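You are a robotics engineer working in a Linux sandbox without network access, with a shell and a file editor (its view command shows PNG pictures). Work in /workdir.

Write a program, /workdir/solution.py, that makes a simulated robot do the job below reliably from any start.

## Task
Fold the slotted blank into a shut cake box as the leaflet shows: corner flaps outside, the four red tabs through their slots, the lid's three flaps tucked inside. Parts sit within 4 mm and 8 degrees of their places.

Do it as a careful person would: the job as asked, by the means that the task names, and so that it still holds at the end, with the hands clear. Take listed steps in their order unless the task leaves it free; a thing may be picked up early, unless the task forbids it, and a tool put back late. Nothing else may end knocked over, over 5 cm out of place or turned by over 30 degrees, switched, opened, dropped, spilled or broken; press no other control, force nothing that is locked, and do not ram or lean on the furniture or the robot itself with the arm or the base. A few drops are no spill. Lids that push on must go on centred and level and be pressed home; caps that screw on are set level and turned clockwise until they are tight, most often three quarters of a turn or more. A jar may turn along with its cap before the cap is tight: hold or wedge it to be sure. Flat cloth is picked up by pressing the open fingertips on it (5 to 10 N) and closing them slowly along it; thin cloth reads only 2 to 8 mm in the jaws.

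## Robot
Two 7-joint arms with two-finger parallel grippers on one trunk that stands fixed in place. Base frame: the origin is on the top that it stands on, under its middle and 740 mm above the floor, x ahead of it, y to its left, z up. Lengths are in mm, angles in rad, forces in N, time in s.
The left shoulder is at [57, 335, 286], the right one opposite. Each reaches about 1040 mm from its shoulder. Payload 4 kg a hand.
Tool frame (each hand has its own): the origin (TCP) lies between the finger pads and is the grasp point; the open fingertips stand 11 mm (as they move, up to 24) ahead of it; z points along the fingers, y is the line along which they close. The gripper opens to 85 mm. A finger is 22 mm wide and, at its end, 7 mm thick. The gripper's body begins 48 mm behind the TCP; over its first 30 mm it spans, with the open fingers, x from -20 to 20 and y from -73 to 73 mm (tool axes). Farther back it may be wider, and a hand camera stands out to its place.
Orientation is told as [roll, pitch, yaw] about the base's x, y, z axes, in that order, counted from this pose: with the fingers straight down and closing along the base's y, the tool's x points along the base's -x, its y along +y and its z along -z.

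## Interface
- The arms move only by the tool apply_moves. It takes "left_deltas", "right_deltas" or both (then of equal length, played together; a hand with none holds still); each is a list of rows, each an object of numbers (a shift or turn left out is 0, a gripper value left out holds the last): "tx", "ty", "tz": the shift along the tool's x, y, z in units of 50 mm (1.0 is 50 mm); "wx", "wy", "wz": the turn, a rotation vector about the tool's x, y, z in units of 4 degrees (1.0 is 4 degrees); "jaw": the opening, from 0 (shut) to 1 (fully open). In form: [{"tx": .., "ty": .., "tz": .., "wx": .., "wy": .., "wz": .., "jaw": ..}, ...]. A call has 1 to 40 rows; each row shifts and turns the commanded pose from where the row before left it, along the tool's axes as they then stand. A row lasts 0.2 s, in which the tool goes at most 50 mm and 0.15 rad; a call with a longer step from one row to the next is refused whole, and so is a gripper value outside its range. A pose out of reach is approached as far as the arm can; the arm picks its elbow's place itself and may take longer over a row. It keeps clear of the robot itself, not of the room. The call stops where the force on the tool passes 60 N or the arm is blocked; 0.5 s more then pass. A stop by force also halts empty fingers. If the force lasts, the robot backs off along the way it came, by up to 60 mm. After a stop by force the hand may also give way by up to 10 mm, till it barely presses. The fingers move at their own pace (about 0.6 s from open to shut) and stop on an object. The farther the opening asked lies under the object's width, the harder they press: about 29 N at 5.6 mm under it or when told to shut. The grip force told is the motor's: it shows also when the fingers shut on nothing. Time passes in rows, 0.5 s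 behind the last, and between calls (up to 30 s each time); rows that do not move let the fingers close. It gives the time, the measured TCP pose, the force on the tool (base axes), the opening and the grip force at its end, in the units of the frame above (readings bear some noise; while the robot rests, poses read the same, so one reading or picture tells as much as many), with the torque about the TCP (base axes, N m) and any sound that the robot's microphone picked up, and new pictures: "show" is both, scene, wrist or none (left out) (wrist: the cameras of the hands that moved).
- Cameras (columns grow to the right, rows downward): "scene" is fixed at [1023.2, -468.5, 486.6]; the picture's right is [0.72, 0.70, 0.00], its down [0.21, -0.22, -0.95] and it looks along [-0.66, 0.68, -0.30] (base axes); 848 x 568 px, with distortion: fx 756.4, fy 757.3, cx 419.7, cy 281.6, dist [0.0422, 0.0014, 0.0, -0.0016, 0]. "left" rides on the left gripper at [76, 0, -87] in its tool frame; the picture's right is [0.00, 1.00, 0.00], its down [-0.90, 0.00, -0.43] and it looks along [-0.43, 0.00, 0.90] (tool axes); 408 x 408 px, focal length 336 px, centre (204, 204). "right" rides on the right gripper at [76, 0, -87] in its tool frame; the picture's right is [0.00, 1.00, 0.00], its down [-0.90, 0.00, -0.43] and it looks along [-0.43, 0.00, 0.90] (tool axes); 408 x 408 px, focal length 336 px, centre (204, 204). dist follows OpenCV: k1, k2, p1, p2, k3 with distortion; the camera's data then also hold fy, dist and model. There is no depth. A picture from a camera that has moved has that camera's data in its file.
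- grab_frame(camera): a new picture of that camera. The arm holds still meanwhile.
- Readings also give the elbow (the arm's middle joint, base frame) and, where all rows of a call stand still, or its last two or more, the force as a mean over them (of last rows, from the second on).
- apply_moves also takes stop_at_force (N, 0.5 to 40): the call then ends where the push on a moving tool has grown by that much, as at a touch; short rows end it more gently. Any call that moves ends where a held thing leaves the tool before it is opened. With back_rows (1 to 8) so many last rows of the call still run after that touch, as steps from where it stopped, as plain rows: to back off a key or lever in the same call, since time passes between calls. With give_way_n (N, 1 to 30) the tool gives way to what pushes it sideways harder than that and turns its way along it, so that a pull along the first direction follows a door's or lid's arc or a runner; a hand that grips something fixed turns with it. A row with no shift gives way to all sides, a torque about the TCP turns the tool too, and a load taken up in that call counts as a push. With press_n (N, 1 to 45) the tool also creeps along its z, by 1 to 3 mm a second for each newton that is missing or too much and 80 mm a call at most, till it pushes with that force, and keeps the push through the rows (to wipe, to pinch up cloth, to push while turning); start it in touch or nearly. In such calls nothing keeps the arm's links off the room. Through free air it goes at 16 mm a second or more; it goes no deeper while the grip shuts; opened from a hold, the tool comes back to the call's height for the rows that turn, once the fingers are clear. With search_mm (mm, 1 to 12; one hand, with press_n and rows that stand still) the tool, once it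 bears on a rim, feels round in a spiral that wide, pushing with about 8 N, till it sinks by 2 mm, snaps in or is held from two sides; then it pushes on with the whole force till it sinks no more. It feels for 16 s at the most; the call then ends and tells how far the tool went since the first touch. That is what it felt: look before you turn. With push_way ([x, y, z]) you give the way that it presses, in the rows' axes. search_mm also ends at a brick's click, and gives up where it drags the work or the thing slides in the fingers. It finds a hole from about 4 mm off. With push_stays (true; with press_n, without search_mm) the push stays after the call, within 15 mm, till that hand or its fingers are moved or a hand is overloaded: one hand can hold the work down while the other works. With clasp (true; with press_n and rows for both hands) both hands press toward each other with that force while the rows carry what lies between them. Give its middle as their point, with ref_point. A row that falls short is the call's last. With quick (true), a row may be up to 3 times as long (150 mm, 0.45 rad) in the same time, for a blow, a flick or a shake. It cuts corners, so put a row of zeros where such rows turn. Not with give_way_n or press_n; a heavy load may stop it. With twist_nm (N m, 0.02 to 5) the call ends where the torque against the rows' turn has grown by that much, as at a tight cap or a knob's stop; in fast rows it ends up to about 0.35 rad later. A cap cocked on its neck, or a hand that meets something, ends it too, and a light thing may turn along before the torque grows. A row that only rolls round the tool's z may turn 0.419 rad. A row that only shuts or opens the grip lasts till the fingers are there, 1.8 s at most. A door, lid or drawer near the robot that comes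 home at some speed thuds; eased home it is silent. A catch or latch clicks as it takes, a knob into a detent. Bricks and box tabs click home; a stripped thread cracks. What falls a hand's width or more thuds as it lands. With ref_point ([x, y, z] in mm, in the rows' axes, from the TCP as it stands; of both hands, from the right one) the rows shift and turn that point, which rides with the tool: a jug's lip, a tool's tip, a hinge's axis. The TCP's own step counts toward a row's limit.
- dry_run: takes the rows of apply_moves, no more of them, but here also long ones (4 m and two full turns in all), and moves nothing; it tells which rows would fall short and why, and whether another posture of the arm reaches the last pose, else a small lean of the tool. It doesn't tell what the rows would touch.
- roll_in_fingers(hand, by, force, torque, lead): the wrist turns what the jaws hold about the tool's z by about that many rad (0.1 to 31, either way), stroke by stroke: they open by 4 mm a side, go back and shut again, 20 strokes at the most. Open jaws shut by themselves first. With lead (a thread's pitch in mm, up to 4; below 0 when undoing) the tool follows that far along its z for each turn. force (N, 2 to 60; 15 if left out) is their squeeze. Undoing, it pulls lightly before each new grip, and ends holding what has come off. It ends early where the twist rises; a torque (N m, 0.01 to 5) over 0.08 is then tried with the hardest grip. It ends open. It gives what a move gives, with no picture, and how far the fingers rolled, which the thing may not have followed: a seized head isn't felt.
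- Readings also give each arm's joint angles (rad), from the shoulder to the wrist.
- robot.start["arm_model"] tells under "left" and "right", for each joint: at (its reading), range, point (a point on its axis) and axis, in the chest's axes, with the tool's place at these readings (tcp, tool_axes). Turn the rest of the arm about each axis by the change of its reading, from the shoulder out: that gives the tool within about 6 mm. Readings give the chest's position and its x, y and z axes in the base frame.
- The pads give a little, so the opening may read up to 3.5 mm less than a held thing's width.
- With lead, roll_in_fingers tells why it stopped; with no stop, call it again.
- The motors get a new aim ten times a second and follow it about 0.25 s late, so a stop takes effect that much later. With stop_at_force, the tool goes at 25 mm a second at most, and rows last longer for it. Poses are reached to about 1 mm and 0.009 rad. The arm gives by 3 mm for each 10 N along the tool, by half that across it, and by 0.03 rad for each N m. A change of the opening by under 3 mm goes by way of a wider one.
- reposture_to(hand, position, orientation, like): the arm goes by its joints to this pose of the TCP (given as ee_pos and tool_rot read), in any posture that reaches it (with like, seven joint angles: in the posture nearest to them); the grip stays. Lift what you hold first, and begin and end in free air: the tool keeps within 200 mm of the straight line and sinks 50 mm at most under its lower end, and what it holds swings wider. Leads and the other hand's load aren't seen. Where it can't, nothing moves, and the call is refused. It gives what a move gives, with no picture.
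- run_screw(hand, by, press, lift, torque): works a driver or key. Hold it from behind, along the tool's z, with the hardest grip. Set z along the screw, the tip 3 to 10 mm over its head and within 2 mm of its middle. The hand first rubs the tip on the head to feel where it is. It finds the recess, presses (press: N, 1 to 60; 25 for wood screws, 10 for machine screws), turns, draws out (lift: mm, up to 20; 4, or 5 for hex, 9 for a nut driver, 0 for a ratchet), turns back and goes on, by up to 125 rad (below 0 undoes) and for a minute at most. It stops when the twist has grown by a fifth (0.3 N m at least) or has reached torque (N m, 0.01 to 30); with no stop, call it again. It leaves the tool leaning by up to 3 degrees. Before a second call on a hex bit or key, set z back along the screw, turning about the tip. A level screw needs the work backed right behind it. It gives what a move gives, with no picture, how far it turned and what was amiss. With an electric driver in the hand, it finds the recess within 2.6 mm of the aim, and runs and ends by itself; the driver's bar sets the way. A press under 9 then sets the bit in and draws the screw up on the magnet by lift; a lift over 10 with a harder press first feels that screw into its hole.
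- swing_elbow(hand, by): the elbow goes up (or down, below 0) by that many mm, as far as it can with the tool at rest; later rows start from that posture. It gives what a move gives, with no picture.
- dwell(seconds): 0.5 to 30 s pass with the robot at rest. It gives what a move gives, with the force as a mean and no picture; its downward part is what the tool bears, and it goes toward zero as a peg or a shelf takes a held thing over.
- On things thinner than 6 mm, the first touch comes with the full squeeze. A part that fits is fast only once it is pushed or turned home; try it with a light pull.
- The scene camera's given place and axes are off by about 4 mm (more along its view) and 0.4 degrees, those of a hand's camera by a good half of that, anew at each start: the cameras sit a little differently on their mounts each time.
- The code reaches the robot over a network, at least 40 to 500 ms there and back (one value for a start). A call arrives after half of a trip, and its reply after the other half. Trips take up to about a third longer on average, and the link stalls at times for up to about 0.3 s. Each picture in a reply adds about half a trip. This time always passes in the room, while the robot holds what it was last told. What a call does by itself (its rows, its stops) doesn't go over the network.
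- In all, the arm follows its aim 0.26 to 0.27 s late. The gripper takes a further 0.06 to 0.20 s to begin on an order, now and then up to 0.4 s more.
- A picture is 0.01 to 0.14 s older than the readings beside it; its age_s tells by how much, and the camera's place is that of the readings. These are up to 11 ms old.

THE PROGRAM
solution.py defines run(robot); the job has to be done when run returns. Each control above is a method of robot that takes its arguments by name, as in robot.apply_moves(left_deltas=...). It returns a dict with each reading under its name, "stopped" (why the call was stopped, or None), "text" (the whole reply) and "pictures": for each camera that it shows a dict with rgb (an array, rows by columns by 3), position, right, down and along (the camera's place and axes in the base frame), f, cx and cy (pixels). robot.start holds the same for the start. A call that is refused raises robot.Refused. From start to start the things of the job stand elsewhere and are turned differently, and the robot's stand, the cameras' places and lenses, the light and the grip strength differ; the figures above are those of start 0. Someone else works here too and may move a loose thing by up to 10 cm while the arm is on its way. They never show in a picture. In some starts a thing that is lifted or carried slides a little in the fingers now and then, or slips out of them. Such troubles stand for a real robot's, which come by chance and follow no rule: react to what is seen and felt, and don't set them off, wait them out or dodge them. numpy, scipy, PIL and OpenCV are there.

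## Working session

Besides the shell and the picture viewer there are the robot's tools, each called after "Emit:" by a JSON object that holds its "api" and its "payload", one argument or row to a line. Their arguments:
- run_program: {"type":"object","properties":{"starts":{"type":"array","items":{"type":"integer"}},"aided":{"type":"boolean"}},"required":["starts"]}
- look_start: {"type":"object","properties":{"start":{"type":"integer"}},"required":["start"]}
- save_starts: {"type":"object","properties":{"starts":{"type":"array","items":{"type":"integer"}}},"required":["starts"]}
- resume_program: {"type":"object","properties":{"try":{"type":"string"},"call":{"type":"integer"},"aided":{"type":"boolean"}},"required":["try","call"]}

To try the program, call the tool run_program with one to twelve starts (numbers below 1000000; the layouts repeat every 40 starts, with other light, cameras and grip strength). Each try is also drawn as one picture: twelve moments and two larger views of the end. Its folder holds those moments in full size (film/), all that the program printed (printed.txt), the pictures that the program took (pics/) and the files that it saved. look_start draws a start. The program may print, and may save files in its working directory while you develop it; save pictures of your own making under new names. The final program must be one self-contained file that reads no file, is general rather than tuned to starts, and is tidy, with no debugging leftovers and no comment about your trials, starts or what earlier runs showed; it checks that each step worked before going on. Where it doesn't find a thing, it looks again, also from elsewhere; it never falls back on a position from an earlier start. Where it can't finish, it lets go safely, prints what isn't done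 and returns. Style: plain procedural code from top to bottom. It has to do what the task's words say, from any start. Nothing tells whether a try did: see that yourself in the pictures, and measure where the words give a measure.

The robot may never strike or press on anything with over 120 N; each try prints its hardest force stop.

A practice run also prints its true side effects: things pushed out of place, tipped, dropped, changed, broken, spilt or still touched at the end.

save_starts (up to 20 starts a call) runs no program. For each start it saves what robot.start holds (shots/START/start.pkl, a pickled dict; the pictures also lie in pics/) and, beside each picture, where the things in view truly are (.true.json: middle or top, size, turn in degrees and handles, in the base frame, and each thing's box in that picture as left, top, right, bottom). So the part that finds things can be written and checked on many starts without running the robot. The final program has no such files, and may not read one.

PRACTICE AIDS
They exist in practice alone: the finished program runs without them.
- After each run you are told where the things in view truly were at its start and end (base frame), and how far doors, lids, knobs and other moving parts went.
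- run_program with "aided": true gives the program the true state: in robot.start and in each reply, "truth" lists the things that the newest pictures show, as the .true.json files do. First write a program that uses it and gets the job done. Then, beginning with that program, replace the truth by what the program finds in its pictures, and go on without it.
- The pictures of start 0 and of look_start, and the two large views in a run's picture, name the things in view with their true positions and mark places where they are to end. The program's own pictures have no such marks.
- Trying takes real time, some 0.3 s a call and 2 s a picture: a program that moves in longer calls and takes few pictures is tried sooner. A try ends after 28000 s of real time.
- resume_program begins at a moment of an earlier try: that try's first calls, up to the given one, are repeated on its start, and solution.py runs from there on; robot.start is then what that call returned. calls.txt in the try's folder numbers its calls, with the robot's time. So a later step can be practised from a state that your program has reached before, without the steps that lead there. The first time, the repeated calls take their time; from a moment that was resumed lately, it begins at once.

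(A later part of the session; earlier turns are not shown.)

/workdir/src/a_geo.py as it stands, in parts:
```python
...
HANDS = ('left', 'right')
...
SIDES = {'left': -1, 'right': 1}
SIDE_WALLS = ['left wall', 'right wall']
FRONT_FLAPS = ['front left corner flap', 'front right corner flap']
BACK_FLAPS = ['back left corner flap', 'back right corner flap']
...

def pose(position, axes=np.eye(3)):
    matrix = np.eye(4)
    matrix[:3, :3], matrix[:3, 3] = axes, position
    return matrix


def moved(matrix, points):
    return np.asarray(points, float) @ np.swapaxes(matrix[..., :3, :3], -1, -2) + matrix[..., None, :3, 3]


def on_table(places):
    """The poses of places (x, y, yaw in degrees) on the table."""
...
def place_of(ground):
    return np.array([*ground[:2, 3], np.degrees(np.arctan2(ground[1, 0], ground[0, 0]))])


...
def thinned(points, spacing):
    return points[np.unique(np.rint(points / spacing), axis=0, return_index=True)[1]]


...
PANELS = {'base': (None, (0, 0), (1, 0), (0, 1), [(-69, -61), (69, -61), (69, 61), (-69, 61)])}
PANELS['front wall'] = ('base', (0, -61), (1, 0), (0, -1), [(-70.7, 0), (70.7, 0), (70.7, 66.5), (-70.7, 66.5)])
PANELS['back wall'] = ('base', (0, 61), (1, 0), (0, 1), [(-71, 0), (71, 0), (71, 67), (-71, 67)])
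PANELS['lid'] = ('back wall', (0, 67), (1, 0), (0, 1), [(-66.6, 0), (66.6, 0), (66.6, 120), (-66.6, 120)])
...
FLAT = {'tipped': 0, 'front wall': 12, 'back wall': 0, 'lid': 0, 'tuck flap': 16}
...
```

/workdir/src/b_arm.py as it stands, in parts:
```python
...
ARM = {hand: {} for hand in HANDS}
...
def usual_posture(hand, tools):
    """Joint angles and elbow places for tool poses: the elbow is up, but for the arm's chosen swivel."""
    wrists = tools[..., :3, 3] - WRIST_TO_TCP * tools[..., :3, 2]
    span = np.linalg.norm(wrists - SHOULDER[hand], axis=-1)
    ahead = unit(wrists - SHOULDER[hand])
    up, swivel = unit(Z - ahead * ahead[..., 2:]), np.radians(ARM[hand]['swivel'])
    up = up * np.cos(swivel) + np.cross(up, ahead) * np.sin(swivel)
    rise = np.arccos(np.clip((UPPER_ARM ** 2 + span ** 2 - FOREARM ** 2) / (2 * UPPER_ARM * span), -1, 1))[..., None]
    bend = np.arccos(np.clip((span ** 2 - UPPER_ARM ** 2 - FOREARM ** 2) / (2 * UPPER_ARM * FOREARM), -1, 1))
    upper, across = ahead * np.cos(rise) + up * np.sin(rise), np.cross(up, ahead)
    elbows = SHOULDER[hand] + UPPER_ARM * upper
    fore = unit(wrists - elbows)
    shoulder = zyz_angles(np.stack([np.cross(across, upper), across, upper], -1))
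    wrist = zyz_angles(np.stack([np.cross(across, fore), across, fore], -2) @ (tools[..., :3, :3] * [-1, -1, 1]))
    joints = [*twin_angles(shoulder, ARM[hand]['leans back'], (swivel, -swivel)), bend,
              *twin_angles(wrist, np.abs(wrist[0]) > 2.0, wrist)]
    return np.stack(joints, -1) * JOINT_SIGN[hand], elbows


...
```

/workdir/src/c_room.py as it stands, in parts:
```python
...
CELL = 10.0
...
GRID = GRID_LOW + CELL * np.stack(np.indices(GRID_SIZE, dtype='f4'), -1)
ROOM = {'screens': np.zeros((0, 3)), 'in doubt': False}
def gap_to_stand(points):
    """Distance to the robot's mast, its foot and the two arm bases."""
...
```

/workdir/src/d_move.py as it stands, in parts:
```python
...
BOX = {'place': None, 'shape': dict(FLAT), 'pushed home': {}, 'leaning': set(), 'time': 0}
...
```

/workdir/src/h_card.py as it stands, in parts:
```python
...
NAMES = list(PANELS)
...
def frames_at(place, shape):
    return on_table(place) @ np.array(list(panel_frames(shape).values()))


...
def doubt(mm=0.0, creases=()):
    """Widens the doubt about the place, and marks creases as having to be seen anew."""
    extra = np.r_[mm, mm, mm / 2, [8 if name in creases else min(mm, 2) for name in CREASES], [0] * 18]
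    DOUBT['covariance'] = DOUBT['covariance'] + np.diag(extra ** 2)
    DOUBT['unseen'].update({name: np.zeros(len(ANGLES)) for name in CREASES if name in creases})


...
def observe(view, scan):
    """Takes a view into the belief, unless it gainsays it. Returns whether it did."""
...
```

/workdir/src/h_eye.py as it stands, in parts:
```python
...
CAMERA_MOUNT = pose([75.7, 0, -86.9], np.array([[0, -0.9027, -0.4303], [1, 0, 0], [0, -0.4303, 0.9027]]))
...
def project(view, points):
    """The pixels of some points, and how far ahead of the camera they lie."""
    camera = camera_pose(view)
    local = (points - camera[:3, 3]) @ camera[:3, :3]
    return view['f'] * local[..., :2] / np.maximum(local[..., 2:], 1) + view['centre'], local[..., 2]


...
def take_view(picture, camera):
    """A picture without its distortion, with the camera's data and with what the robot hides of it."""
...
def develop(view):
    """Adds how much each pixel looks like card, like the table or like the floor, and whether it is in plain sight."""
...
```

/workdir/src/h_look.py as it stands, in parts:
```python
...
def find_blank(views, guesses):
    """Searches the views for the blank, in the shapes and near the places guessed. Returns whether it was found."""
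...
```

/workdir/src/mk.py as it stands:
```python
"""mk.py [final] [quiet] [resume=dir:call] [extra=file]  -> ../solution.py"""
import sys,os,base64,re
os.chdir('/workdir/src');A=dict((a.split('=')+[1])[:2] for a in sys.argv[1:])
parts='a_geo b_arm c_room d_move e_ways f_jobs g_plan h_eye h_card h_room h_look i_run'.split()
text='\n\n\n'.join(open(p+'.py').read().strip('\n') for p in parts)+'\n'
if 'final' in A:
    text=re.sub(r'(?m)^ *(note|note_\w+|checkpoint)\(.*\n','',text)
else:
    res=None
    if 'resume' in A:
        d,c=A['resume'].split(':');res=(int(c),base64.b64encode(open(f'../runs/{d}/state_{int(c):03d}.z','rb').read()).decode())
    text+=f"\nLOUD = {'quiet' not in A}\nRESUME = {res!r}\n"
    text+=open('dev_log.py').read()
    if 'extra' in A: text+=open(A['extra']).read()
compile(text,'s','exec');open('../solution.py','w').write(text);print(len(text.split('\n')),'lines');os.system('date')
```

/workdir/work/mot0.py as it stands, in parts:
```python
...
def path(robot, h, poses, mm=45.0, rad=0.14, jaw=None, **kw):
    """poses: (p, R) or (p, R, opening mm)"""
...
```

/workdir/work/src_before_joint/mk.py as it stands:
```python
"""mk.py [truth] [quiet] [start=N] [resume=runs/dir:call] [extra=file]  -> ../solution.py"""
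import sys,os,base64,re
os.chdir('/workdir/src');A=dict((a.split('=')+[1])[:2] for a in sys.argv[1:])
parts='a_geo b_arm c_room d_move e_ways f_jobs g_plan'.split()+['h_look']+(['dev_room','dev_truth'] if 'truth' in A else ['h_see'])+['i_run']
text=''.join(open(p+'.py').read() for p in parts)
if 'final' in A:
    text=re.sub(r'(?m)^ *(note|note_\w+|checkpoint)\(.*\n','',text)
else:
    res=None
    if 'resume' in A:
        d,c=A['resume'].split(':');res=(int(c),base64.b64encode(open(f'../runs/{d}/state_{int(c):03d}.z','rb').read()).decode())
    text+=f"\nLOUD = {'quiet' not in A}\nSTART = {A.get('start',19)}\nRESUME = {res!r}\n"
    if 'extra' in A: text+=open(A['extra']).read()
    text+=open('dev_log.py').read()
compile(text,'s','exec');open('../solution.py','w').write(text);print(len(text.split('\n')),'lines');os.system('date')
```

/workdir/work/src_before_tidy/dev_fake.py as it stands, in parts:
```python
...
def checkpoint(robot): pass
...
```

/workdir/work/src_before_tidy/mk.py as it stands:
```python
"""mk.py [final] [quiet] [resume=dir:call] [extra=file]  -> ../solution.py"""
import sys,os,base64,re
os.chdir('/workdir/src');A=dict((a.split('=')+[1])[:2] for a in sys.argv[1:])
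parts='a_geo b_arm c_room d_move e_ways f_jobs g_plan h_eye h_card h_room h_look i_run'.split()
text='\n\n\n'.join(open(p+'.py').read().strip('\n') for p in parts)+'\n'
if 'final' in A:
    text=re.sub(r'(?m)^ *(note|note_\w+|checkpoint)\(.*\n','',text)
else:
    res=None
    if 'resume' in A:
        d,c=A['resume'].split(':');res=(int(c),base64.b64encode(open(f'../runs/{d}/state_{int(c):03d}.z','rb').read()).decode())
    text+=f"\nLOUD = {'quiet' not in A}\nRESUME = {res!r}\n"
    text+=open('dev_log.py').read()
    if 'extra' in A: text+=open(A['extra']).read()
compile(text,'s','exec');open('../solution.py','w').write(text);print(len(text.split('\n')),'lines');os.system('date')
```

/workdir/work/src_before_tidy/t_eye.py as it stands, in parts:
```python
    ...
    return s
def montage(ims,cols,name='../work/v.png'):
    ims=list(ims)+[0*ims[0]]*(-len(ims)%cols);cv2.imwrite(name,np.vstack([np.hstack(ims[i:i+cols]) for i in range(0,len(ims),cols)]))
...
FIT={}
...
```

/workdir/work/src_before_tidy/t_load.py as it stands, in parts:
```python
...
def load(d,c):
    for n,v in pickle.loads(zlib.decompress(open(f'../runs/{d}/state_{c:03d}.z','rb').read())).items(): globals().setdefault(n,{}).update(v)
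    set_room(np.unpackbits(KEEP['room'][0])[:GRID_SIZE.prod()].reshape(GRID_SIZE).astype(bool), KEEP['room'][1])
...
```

View /workdir/work/v.png

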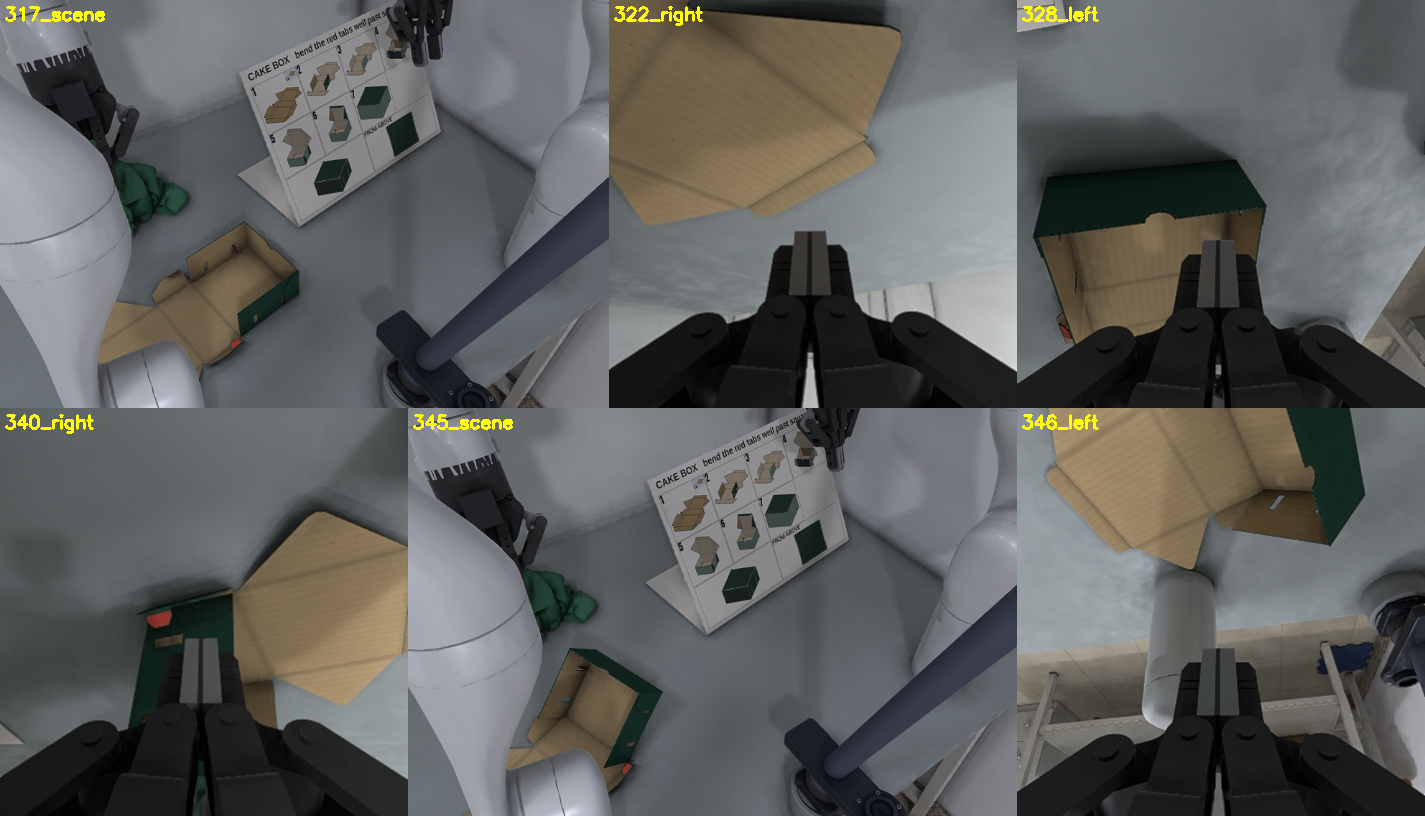

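```bash
cd /workdir/src; cat > t40.py <<'EOF'
"""offline use of a final run's pictures"""
from t_eye import *
def pic(d,name):
    j=json.load(open(f'../runs/{d}/pics/{name}.json'));j['rgb']=cv2.imread(f'../runs/{d}/pics/{name}.png')[...,::-1].copy();return j
def put(hand,p,gap):
    T=pose(p['position'],np.column_stack([p[n] for n in('right','down','along')]))@np.linalg.inv(CAMERA_MOUNT)
    ARM[hand].setdefault('swivel',0);ARM[hand].setdefault('leans back',False)
    j,e=usual_posture(hand,T);ARM[hand].update(measured=T,tool=T,gap=gap,opening=gap,elbow=e,joints=j)
def names(d): return sorted((os.path.basename(f)[:-4] for f in glob.glob(f'../runs/{d}/pics/*.png')),key=lambda n:int(n.split('_')[0]))
def overlay(view,label=''):
    im=view['rgb'].astype('u1')[...,::-1].copy();fr=frames_at(BOX['place'],BOX['shape'])
    for f,n in zip(fr,NAMES):
        px,d=project(view,moved(f,np.pad(np.array(PANELS[n][4],float),((0,0),(0,1)))))
        if d.min()>10: cv2.polylines(im,[np.rint(px*16).astype('i4')],True,(255,0,255),1,16,4)
    im=cv2.resize(im,(int(im.shape[1]*408/im.shape[0]),408));cv2.putText(im,label,(4,20),0,.6,(0,255,255),2);return im
EOF
cat > t41.py <<'EOF'
from t40 import *
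d='049_start1005';N=names(d)
ROOM['screens']=thinned(GRID[np.abs(gap_to_stand(GRID))<6],2*CELL)
park={'left':pic(d,'009_left'),'right':pic(d,'024_right')}
def view(n,gap=0,other=None):
    cam=n.split('_')[1]
    for h in HANDS: put(h,park[h],0)
    p=pic(d,n)
    if cam in HANDS: put(cam,p,gap)
    return develop(take_view(p,cam))
for n in ['036_scene']+N[3:20]: view(n,85)
BOX['shape']={**FLAT,'left wall':90,'right wall':90,'front wall':90,**{f:90 for f in FRONT_FLAPS},**{f:50 for f in BACK_FLAPS},**{n:88 for n in FLAT if n.endswith('tab')}}
BOX['place']=np.array([300.,170,20]);ims=[]
vs=[view(n,g) for n,g in (('317_scene',0),('310_right',30),('315_left',0),('322_right',0))]
print(find_blank([vs[0],vs[2],vs[3]],[(BOX['place'],BOX['shape'])]),BOX['place'])
for n,g in (('317_scene',0),('315_left',0),('322_right',0),('328_left',0)):
    v=view(n,g);doubt(2);print(n,observe(v,False),FIT['t'],BOX['place']);ims.append(overlay(v,n))
BOX['shape'].update({'tipped':90,'back wall':90});doubt(1.5,['tipped','back wall']);doubt(3);doubt(2)
v=view('340_right');ims.append(overlay(v,'340 before'));print(observe(v,False),FIT['t'],BOX['place']);ims.append(overlay(v,'340 after'))
print(observe(v,True),FIT['t'],BOX['place'],BOX['shape'])
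cv2.imwrite('../work/v.png',np.vstack([np.hstack(ims[:3]),np.pad(np.hstack(ims[3:]),((0,0),(0,201),(0,0)))]))
EOF
python t41.py
```

```text
      candidate [296. 112.   7.] 0 459
      candidate [338. 118.  31.] 0 -190
      candidate [277. 102. 347.] 0 -144
True [296.53 112.26   7.45]
317_scene True 264/312 clash 0.01 [296.7  112.29   7.38]
315_left True 101/121 clash 0.01 [296.99 112.35   7.65]
322_right True 115/129 clash 0.00 [297.04 112.24   7.52]
328_left True 156/216 clash 0.01 [297.44 115.28   7.64]
False 23/145 clash 0.06 [297.44 115.28   7.64]
False 23/147 clash 0.06 [297.44 115.28   7.64] {'tipped': 90, 'front wall': 90, 'back wall': 90, 'lid': 0, 'tuck flap': 16.64950037998905, 'left wall': 88.34903845305202, 'left dust flap': 12.193647346700946, 'front left corner flap': 90, 'front left tab': 88.12989740643658, 'back left corner flap': 48.76495182126034, 'back left tab': 85.47812756664673, 'right wall': 88.73206175679394, 'right dust flap': 15.802106145542117, 'front right corner flap': 90, 'front right tab': 88.0, 'back right corner flap': 46.60898545328118, 'back right tab': 88.0}
```

View /workdir/work/v.png

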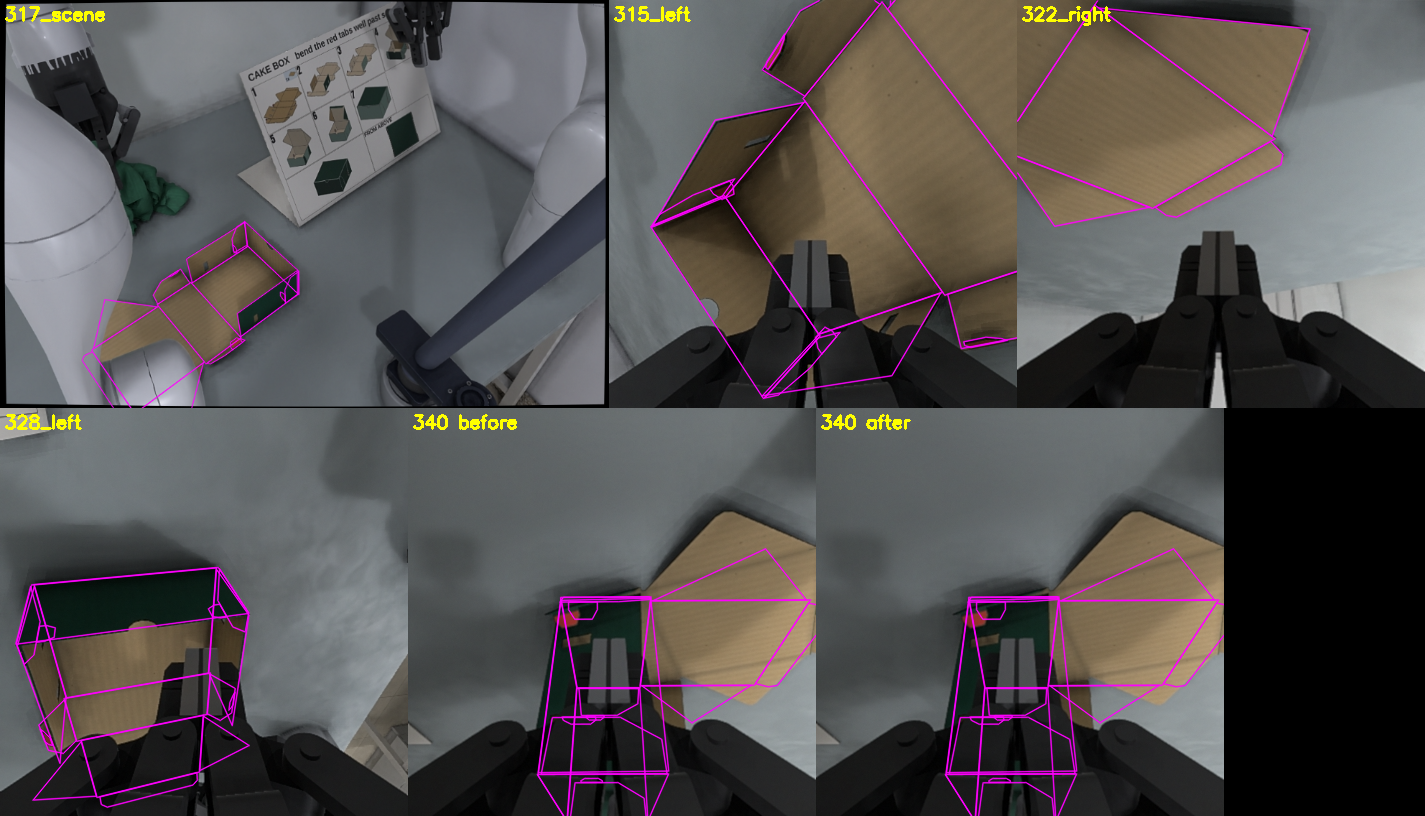

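```bash
cd /workdir/src; cat >> t41.py <<'EOF'
P0=BOX['place'].copy();S0=dict(BOX['shape'])
for t in (90,84,78):
    s={**S0,'tipped':t,'back wall':t};print(t,find_blank([v],[(P0,s)]),BOX['place'],BOX['shape']['tipped'],FIT['t'],'local',place_of(np.linalg.inv(on_table(P0))@on_table(BOX['place'])))
    if t==90: ims=[overlay(v,'340')]
for n in ('322_right','328_left','340_right'):
    p=pic(d,n);h=n.split('_')[1];put(h,p,0);T=np.linalg.inv(on_table(P0))@ARM[h]['measured'];print(n,'tip at',(T@[0,0,124,1])[:3],'z',T[:3,2],'x',T[:3,0])
vs=[view(n,0) for n in ('345_scene','346_left','347_right')]
for t in (90,60,45,30):
    s={**S0,'tipped':t,'back wall':t};print(t,find_blank(vs,[(P0,s)]),BOX['place'],BOX['shape']['tipped'],FIT['t'],'local',place_of(np.linalg.inv(on_table(P0))@on_table(BOX['place'])))
    if t==45: ims+=[overlay(w,'') for w in vs[:2]]
cv2.imwrite('../work/v.png',np.hstack(ims))
EOF
python t41.py | tail -42
```

```text
      candidate [338. 118.  31.] 0 -190
      candidate [277. 102. 347.] 0 -144
True [296.53 112.26   7.45]
317_scene True 264/312 clash 0.01 [296.7  112.29   7.38]
315_left True 101/121 clash 0.01 [296.99 112.35   7.65]
322_right True 115/129 clash 0.00 [297.04 112.24   7.52]
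328_left True 156/216 clash 0.01 [297.44 115.28   7.64]
False 23/145 clash 0.06 [297.44 115.28   7.64]
False 23/147 clash 0.06 [297.44 115.28   7.64] {'tipped': 90, 'front wall': 90, 'back wall': 90, 'lid': 0, 'tuck flap': 16.64950037998905, 'left wall': 88.34903845305202, 'left dust flap': 12.193647346700946, 'front left corner flap': 90, 'front left tab': 88.12989740643658, 'back left corner flap': 48.76495182126034, 'back left tab': 85.47812756664673, 'right wall': 88.73206175679394, 'right dust flap': 15.802106145542117, 'front right corner flap': 90, 'front right tab': 88.0, 'back right corner flap': 46.60898545328118, 'back right tab': 88.0}
      candidate [414. 299.  80.] 90 -12
      candidate [383. 192.  48.] 90 -25
      candidate [292. 114.  16.] 90 -1
90 False [292.44 114.28  16.  ] 90 23/147 clash 0.06 local [-5.09 -0.33  8.36]
      candidate [393. 260.  71.] 84 -15
      candidate [383. 192.  48.] 84 -25
      candidate [305. 120.  17.] 84 -17
84 False [397.44 278.28  78.  ] 84 23/147 clash 0.06 local [120.78 148.26  70.36]
      candidate [392. 273.  76.] 78 -17
      candidate [383. 192.  48.] 78 -25
      candidate [301. 121.  15.] 78 -44
78 False [397.44 278.28  78.  ] 78 23/147 clash 0.06 local [120.78 148.26  70.36]
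322_right tip at [-30.16 229.73   9.84] z [ 0.42  0.42 -0.81] x [-0.58 -0.57 -0.59]
328_left tip at [-42.43 -82.15  50.3 ] z [-0.27  0.17 -0.95] x [-0.   -0.98 -0.18]
340_right tip at [-104.25   95.56    8.79] z [ 0.41 -0.   -0.91] x [-0.91  0.01 -0.41]
      candidate [346.  92.  18.] 90 -47
      candidate [245.  92. 354.] 90 -62
      candidate [437. 168.  63.] 90 -60
90 False [346.44  89.28  22.  ] 90 23/147 clash 0.06 local [ 45.11 -32.28  14.36]
      candidate [300. 169.  19.] 60 93
      candidate [249. 157. 353.] 60 -40
      candidate [356. 168.  43.] 60 -73
      scan scene right dust flap 16 -> 114 gain 180 of 239
      scan left right dust flap 90 -> 45 gain 2676 of 5277
60 True [298.68 169.74  19.16] 43.52663812061157 0/0 clash 0.00 local [ 8.46 53.81 11.52]
      candidate [300. 170.  20.] 45 452
      candidate [322. 172.  33.] 45 -111
      candidate [256. 175. 352.] 45 -211
45 True [299.72 170.08  19.65] 43.54397847024928 0/0 clash 0.00 local [ 9.55 54.01 12.01]
      candidate [301. 186.  29.] 30 9
      candidate [270. 184. 363.] 30 -155
      candidate [324. 221.  55.] 30 -119
30 False [306.44 188.28  28.  ] 30 0/0 clash 0.00 local [18.62 71.16 20.36]
```

View /workdir/work/v.png

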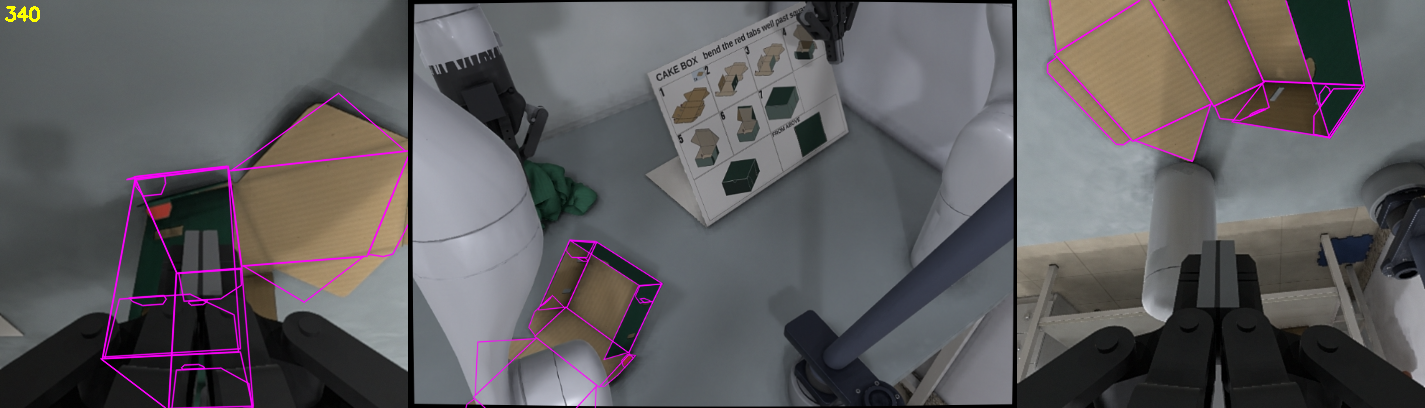

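```bash
cd /workdir/runs/049_start1005; python - <<'EOF'
import cv2,numpy as np
im=cv2.imread('pics/340_right.png');im=cv2.resize(im,None,fx=2.4,fy=2.4,interpolation=2);im=np.clip(255*(im/255.)**0.65,0,255).astype('u1');cv2.imwrite('/workdir/work/v.png',im)
EOF
ls film; cd ../../src; grep -h -A1 "way.*lid \[" ../runs/04[5-8]*/log.txt | grep "way" | head -0; grep -h -A12 "back_corner_job" ../runs/048_start6[35]/log.txt | grep -v "leg\|route" | cut -c1-170 | head -50
```

```text
00_0s.png
01_277s.png
02_904s.png
03_1442s.png
04_1844s.png
05_2512s.png
06_2991s.png
07_3575s.png
08_3779s.png
09_3980s.png
10_4263s.png
11_4446s.png
308 1027 back_corner_job back left corner flap right 1.44
310 1036     see aim right ok 79/92 clash 0.00 shift [-0.8 -0.2  0. ] err [  31.8  117.3 -164.2] blt7
313 1040   way right lid [-38. 226.  -2.] [ 0.  0. -1.] F [-1.  6. 23.]
316 1047     see aim left ok 175/214 clash 0.01 shift [ 1.   0.2 -0.2] err [  32.7  116.9 -164.5] tf-3
320 1062   way left 35 20 -32 1 F [ 0. -1. 16.]
324 1073     see aim right ok 212/223 clash 0.02 shift [-0.8  0.2  0.3] err [-0.6 -0.5  0.2]  unseen bw
325 1078     heard: click
330 1083   way right 36 32 0 1 F [-8. -1. -2.]
332 1086     see inspect right ok 199/219 clash 0.01 shift [-1.4  0.4 -0.4] err [ 0.2 -0.6 -0.1] 
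335 1095     see inspect left ok 230/319 clash 0.00 shift [ 1.8 -0.7  0.3] err [-0.1 -0.8  0. ] brcf-8
337 1101     see take_stock scene ok 315/372 clash 0.01 shift [ 0.5 -0.4 -0.2] err [ 0.4 -1.3 -0.2] brcf-6
337 1101 STATE [213. 261. 167.] t90 fw90 bw90 l0 tf17 lw88 ldf14 flcf90 flt90 blcf90 blt85 rw88 rdf15 frcf90 frt88 brcf44 brt80 real 1417
337 1101  TRUE [ 213.  263. -193.   91.] fw90 bw90 l0 tf16 lw90 ldf14 flcf90 flt90 blcf91 blt87 rw90 rdf14 frcf90 frt90 brcf50 brt85
--
348 1145 back_corner_job back right corner flap left 1.41
351 1155     see aim right ok 297/308 clash 0.01 shift [-0.5  0.2 -0.1] err [0.3 0.8 0. ] tf4
353 1159   way right front wall [ -7.  88. 122.] [-0.3  0.  -1. ] F [-2.  1. 19.]
355 1163     see aim left ok 199/224 clash 0.01 shift [ 0.2 -0.8  0.2] err [ 0.5 -0.   0.2] 
356 1169     heard: click
361 1174   way left 36 32 16 1 F [8. 0. 1.]
363 1177     see inspect left ok 204/233 clash 0.01 shift [-0.5  0.   0.2] err [0.7 0.5 0.3] 
366 1184     see inspect right ok 253/261 clash 0.01 shift [ 0.3  0.7 -0.2] err [0.1 0.8 0.1] 
368 1191     see take_stock scene ok 387/428 clash 0.01 shift [ 0.4 -0.1 -0.1] err [0.5 0.7 0.1] tf6
368 1191 STATE [ 219. -339.   18.] t90 fw90 bw90 l0 tf22 lw88 ldf16 flcf90 flt90 blcf90 blt84 rw89 rdf15 frcf90 frt87 brcf90 brt83 real 1542
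368 1191  TRUE [ 218. -339. -343.   91.] fw90 bw90 l0 tf16 lw90 ldf14 flcf90 flt90 blcf91 blt87 rw90 rdf14 frcf89 frt90 brcf91 brt85
368 1191 lid_flap_job right dust flap left 1.21
370 1201     see aim right ok 288/294 clash 0.01 shift [-0.2 -0.1  0.1] err [0.3 0.6 0.1] tf5
--
240  889 back_corner_job back right corner flap left 1.26
242  897     see aim left ok 140/153 clash 0.00 shift [-0.7 -0.7 -0.1] err [-0.7 -0.  -0.2] 
244  901   way left lid [ 28. 226.   1.] [-0.3  0.  -1. ] F [-1.  1. 21.]
247  908     see aim right ok 273/320 clash 0.01 shift [ 1.8 -0.5  0.4] err [ 1.1 -0.6  0.2] 
251  923   way right 35 20 16 1 F [-3.  1. 14.]
255  932     see aim left ok 207/229 clash 0.01 shift [0.4 0.6 0.1] err [1.  0.2 0.3]  unseen bw
256  937     heard: click
258  939   way left 36 32 0 1 F [9. 3. 2.]
260  943     see inspect left ok 198/224 clash 0.01 shift [ 0.5 -0.2  0.1] err [ 1.7 -0.   0.4] 
263  950     see inspect right ok 386/507 clash 0.01 shift [-0.8 -1.6 -0.3] err [ 1.  -0.   0.2] blcf-4
265  957     see take_stock scene ok 361/441 clash 0.01 shift [-0.2 -0.3 -0.1] err [ 0.8 -0.4  0. ] blcf-3
265  957 STATE [214. -41.   7.] t90 fw90 bw90 l0 tf17 lw87 ldf15 flcf90 flt88 blcf48 blt88 rw91 rdf15 frcf90 frt89 brcf90 brt84 real 1222
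265  957  TRUE [213. -41.   7.  91.] fw90 bw90 l0 tf16 lw90 ldf14 flcf90 flt90 blcf51 blt88 rw90 rdf14 frcf90 frt90 brcf91 brt88
--
274  993 back_corner_job back left corner flap left 1.33
276 1002     see aim right ok 241/265 clash 0.00 shift [-0.   0.5 -0.2] err [0.9 0.2 0. ] 
278 1006   way right front wall [  7.  88. 122.] [ 0.3 -0.  -1. ] F [-1.  3. 15.]
281 1016     see aim left ok 129/187 clash 0.01 shift [ 0.1 -0.1  0. ] err [ 1.6 -0.2  0.3] 
282 1022     heard: click
286 1026   way left 36 42 32 -1 F [-8.  1.  3.]
288 1029     see inspect left ok 163/247 clash 0.00 shift [-0.8 -1.4 -0.5] err [ 0.8 -0.5 -0.2] 
291 1040     see inspect right ok 205/211 clash 0.00 shift [0.2 0.6 0. ] err [ 1.3 -0.5  0.1] 
```

View /workdir/work/v.png

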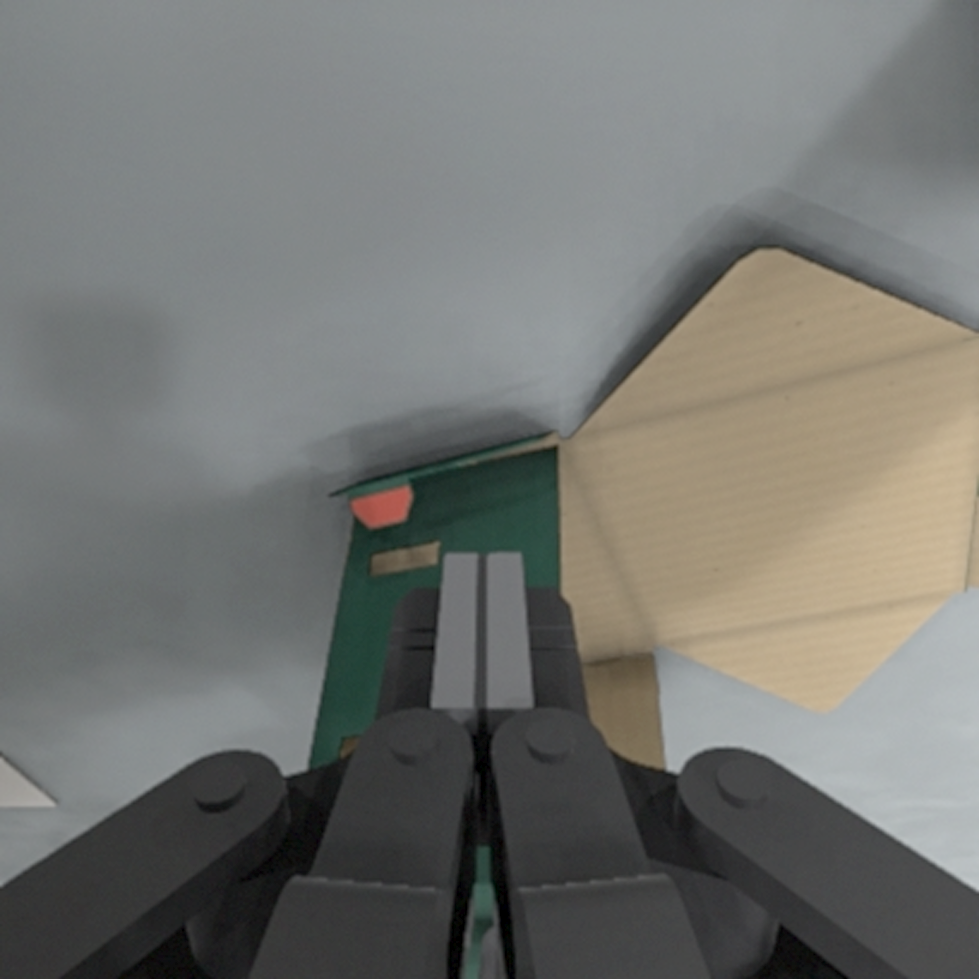

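```bash
cd /workdir/src; cat > t42.py <<'EOF'
from t40 import *
from scipy.optimize import least_squares
d='049_start1005';p=pic(d,'340_right');C=pose(p['position'],np.column_stack([p[n] for n in('right','down','along')]))
P0=on_table([297.44,115.28,7.64])
px=np.array([(563,438),(655,650),(822,712),(765,245),(965,590)])/2.4
t=60.7*np.array([np.cos(np.radians(14)),np.sin(np.radians(14))])
pts=np.array([(-66.6,129,2),(66.6,129,2),(66.6+t[0],190,2+t[1]),(-66.6-t[0]+1,190,2+t[1]),(66.6,247,2)])
def miss(v):
    T=P0@pose(v[:3],Rotation.from_euler('xyz',v[3:],degrees=True).as_matrix());L=(moved(T,pts)-C[:3,3])@C[:3,:3];return (p['f']*L[:,:2]/L[:,2:]+204-px).ravel()
r=least_squares(miss,np.zeros(6));print(r.x,r.fun)
r=least_squares(lambda v:miss(np.array([v[0],v[1],0,0,0,v[2]])),np.zeros(3));print(r.x,r.fun)
T=on_table(r.x)
for q in [(-38,226,0),(-35,111,0),(0,61,0)]: print(q,moved(T,[q])[0]-q)
EOF
python t42.py; grep -h "way .* lid \[" ../runs/04[2-8]*/log.txt | head -0; cat > t43.py <<'EOF'
import glob,re
for f in sorted(glob.glob('../runs/04[2-8]*/log.txt')):
    L=[l for l in open(f) if ' leg ' not in l and 'route' not in l and 'resync' not in l]
    for i,l in enumerate(L):
        if 'back_corner_job' in l and ' lid [' in ''.join(L[i+1:i+4]):
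            w=[x for x in L[i:i+8] if ' way ' in x][:2];a=[x for x in L[i:i+8] if 'see aim' in x]
            print(f[8:-8],'|',*[re.sub(' +',' ',x.split('way')[1].strip()) for x in w],'|',*[re.sub(' +',' ',re.search(r'shift (\[.*?\])',x).group(1)) for x in a[1:3]])
EOF
python t43.py
```

```text
[19.87 18.64  2.34 -0.41  0.57 19.93] [ 0.04  0.82 -0.45 -1.34  0.94  0.69  0.1  -0.31 -0.63  0.14]
[21.2  19.23 19.91] [ 0.61  0.06 -0.19 -1.32  1.    1.48 -0.48 -0.53 -0.63  1.11]
(-38, 226, 0) [-53.47  -7.21   0.  ]
(-35, 111, 0) [-14.5    0.68   0.  ]
(0, 61, 0) [ 0.43 15.59  0.  ]
042_start11 | right lid [-38. 226. -2.] [ 0. 0. -1.] F [-6. -0. 19.] left 35 20 0 1 F [ 0. 3. 15.] | [ 0.4 1.2 -0.2] [-0.3 0.1 -0.1]
042_start14 | right lid [-32. 226. 2.] [ 0.6 -0. -0.8] F [-3. 1. 23.] left -35 20 0 1 F [ 2. -1. 15.] | [ 2.1 -0. -0.5] [ 0.7 0.9 -0.6]
042_start28 | left lid [-47. 226. 4.] [-0.6 0. -0.8] F [ 3. -1. 23.] right 35 20 16 1 F [-1. 3. 13.] | [ 0.5 -0.5 0.7] [-0.5 -0.2 -0.5]
042_start6 | right lid [-31. 226. 0.] [ 0.3 -0. -1. ] F [ 0. 0. 24.] left 35 10 16 1 F [ 5. 2. 14.] | [ 0.4 -0.1 0. ] [ 1.1 -1. -0.2]
045_start42 | left lid [-38. 226. -2.] [ 0. 0. -1.] F [-2. -2. 18.] right -35 20 0 1 F [ 1. 1. 14.] | [-0.3 0.3 -0. ] [ 0.3 0.7 -0.1]
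045_start47 | right lid [ 34. 222. 2.] [-0.4 -0.4 -0.8] F [ 0. 3. 22.] left 35 20 0 1 F [ 3. 4. 14.] | [-0.3 1.2 -0.1] [ 3.3 -0.7 -0.6]
045_start48 | right lid [-32. 190. 2.] [ 0.6 -0. -0.8] F [-2. 1. 23.] left -35 20 0 1 F [ 4. 4. 16.] | [ 0. -0. -0.2] [ 1.7 0.1 -0.2]
045_start53 | right lid [-32. 190. 2.] [ 0.6 -0. -0.8] F [-1. 2. 21.] left -35 20 0 1 F [ 3. 3. 14.] | [ 0.8 -0.2 0. ] [-0.2 0.2 -0.2]
045_start76 | right lid [-33. 185. 0.] [ 0.2 -0.2 -1. ] F [ 1. -0. 24.] left 35 20 0 -1 F [ 3. -1. 14.] | [ 1.5 -0.9 -0.1] [ 0.6 -0.5 -0.5]
046_start44 | right lid [-38. 219. 0.] [-0. -0.3 -1. ] F [ 0. 1. 24.] left 35 20 0 -1 F [ 1. 3. 14.] | [1.1 0.1 0.5] [-0.5 0.2 -0.6]
046_start49 | right lid [ -4. 222. 2.] [-0.4 -0.4 -0.8] F [ 4. 3. 23.] left 35 20 0 1 F [ 3. 4. 16.] | [-0.5 0.5 0.2] [ 1.5 -0.9 0.1]
046_start54 | right lid [-32. 190. 2.] [ 0.6 -0. -0.8] F [-5. 2. 26.] left -35 20 0 1 F [-2. 5. 14.] | [ 0.8 0. -0. ] [ 1.4 1.2 -0.7]
046_start55 | right lid [-38. 190. -2.] [ 0. 0. -1.] F [ 2. 1. 20.] left 35 20 -32 1 F [ 1. 4. 16.] | [ 0.4 -0.2 -0.1] [0. 0.7 0. ]
046_start57 | left lid [-38. 219. 0.] [-0. -0.3 -1. ] F [-1. -1. 22.] right -35 10 0 1 F [ 4. -0. 14.] | [ 0.1 -0.1 0.3] [ 0.1 0.5 -0.3]
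046_start83 | right lid [ 0. 226. -2.] [ 0. 0. -1.] F [-3. -2. 28.] left 35 20 0 -1 F [ 4. 4. 16.] | [ 0.2 -1.9 -0.5] [ 1.7 -0.5 0.7]
047_start61 | left lid [-38. 190. -2.] [ 0. 0. -1.] F [-5. -3. 20.] right -35 20 0 1 F [ 3. 4. 19.] | [0.2 0.2 0.2] [-1.5 0.1 -0.3]
047_start62 | left lid [ 38. 190. -2.] [ 0. 0. -1.] F [ 3. 6. 22.] right -35 32 0 1 F [-1. 2. 19.] | [-0.1 -0.6 0.1] [ 0.1 0.3 -0.4]
047_start65 | left lid [ 38. 190. -2.] [ 0. 0. -1.] F [-1. 3. 19.] right -35 20 32 1 F [-1. 4. 14.] | [-0.2 -0.4 -0.1] [ 0.3 -1.2 0.1]
047_start70 | right lid [-34. 186. 2.] [ 0.4 -0.4 -0.8] F [-3. -1. 21.] left -35 10 0 1 F [ 2. -0. 16.] | [ 2.3 -1.2 0. ] [-0. -1.1 -0.2]
047_start74 | left lid [-10. 226. 1.] [-0.3 0. -1. ] F [ 2. 2. 23.] right 35 20 16 1 F [-2. 5. 16.] | [1.7 0.4 0.3] [ 0.6 -1.1 0.2]
047_start78 | right lid [-32. 226. 2.] [ 0.6 -0. -0.8] F [-4. -4. 22.] left -35 10 0 -1 F [ 2. 1. 15.] | [-1.7 -0.5 -0.1] [ 2.9 0. -0.3]
048_start56 | left lid [ 31. 226. 0.] [-0.3 0. -1. ] F [ 0. 2. 22.] right -35 20 16 1 F [-1. 1. 14.] | [ 0.7 -0.1 0.2] [0. 0.4 0. ]
048_start63 | right lid [-38. 226. -2.] [ 0. 0. -1.] F [-1. 6. 23.] left 35 20 -32 1 F [ 0. -1. 16.] | [ 1. 0.2 -0.2] [-0.8 0.2 0.3]
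048_start65 | left lid [ 28. 226. 1.] [-0.3 0. -1. ] F [-1. 1. 21.] right 35 20 16 1 F [-3. 1. 14.] | [ 1.8 -0.5 0.4] [0.4 0.6 0.1]
048_start69 | left lid [ 0. 190. -2.] [ 0. 0. -1.] F [-3. 3. 21.] right 35 20 16 1 F [-2. 2. 15.] | [ 0. -0.1 0.1] [0.6 0.1 0. ]
048_start72 | left lid [ 38. 190. -2.] [ 0. 0. -1.] F [ 1. 3. 19.] right -35 20 32 1 F [-3. 2. 15.] | [-0. 0.4 -0. ] [-1. -0.6 -0.7]
048_start77 | right lid [-31. 226. 0.] [ 0.3 -0. -1. ] F [-0. -0. 23.] left -35 20 -16 1 F [ 1. -2. 15.] | [0.7 0.2 0. ] [ 0.8 -0.3 -0.5]
```

```bash
cd /workdir/src; cp ../solution.py ../work/solution_049.py; cat x_survey.py; cat > x_stop.py <<'EOF'


def fold_box(robot):
    checkpoint(robot)
EOF
python mk.py extra=x_stop.py
```

```text
def fold_box(robot):
    checkpoint(robot)
    for hand in HANDS:
        calibrate(robot, hand)
    take_stock(robot, [])
    checkpoint(robot)
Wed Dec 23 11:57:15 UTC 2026
2335 lines
```

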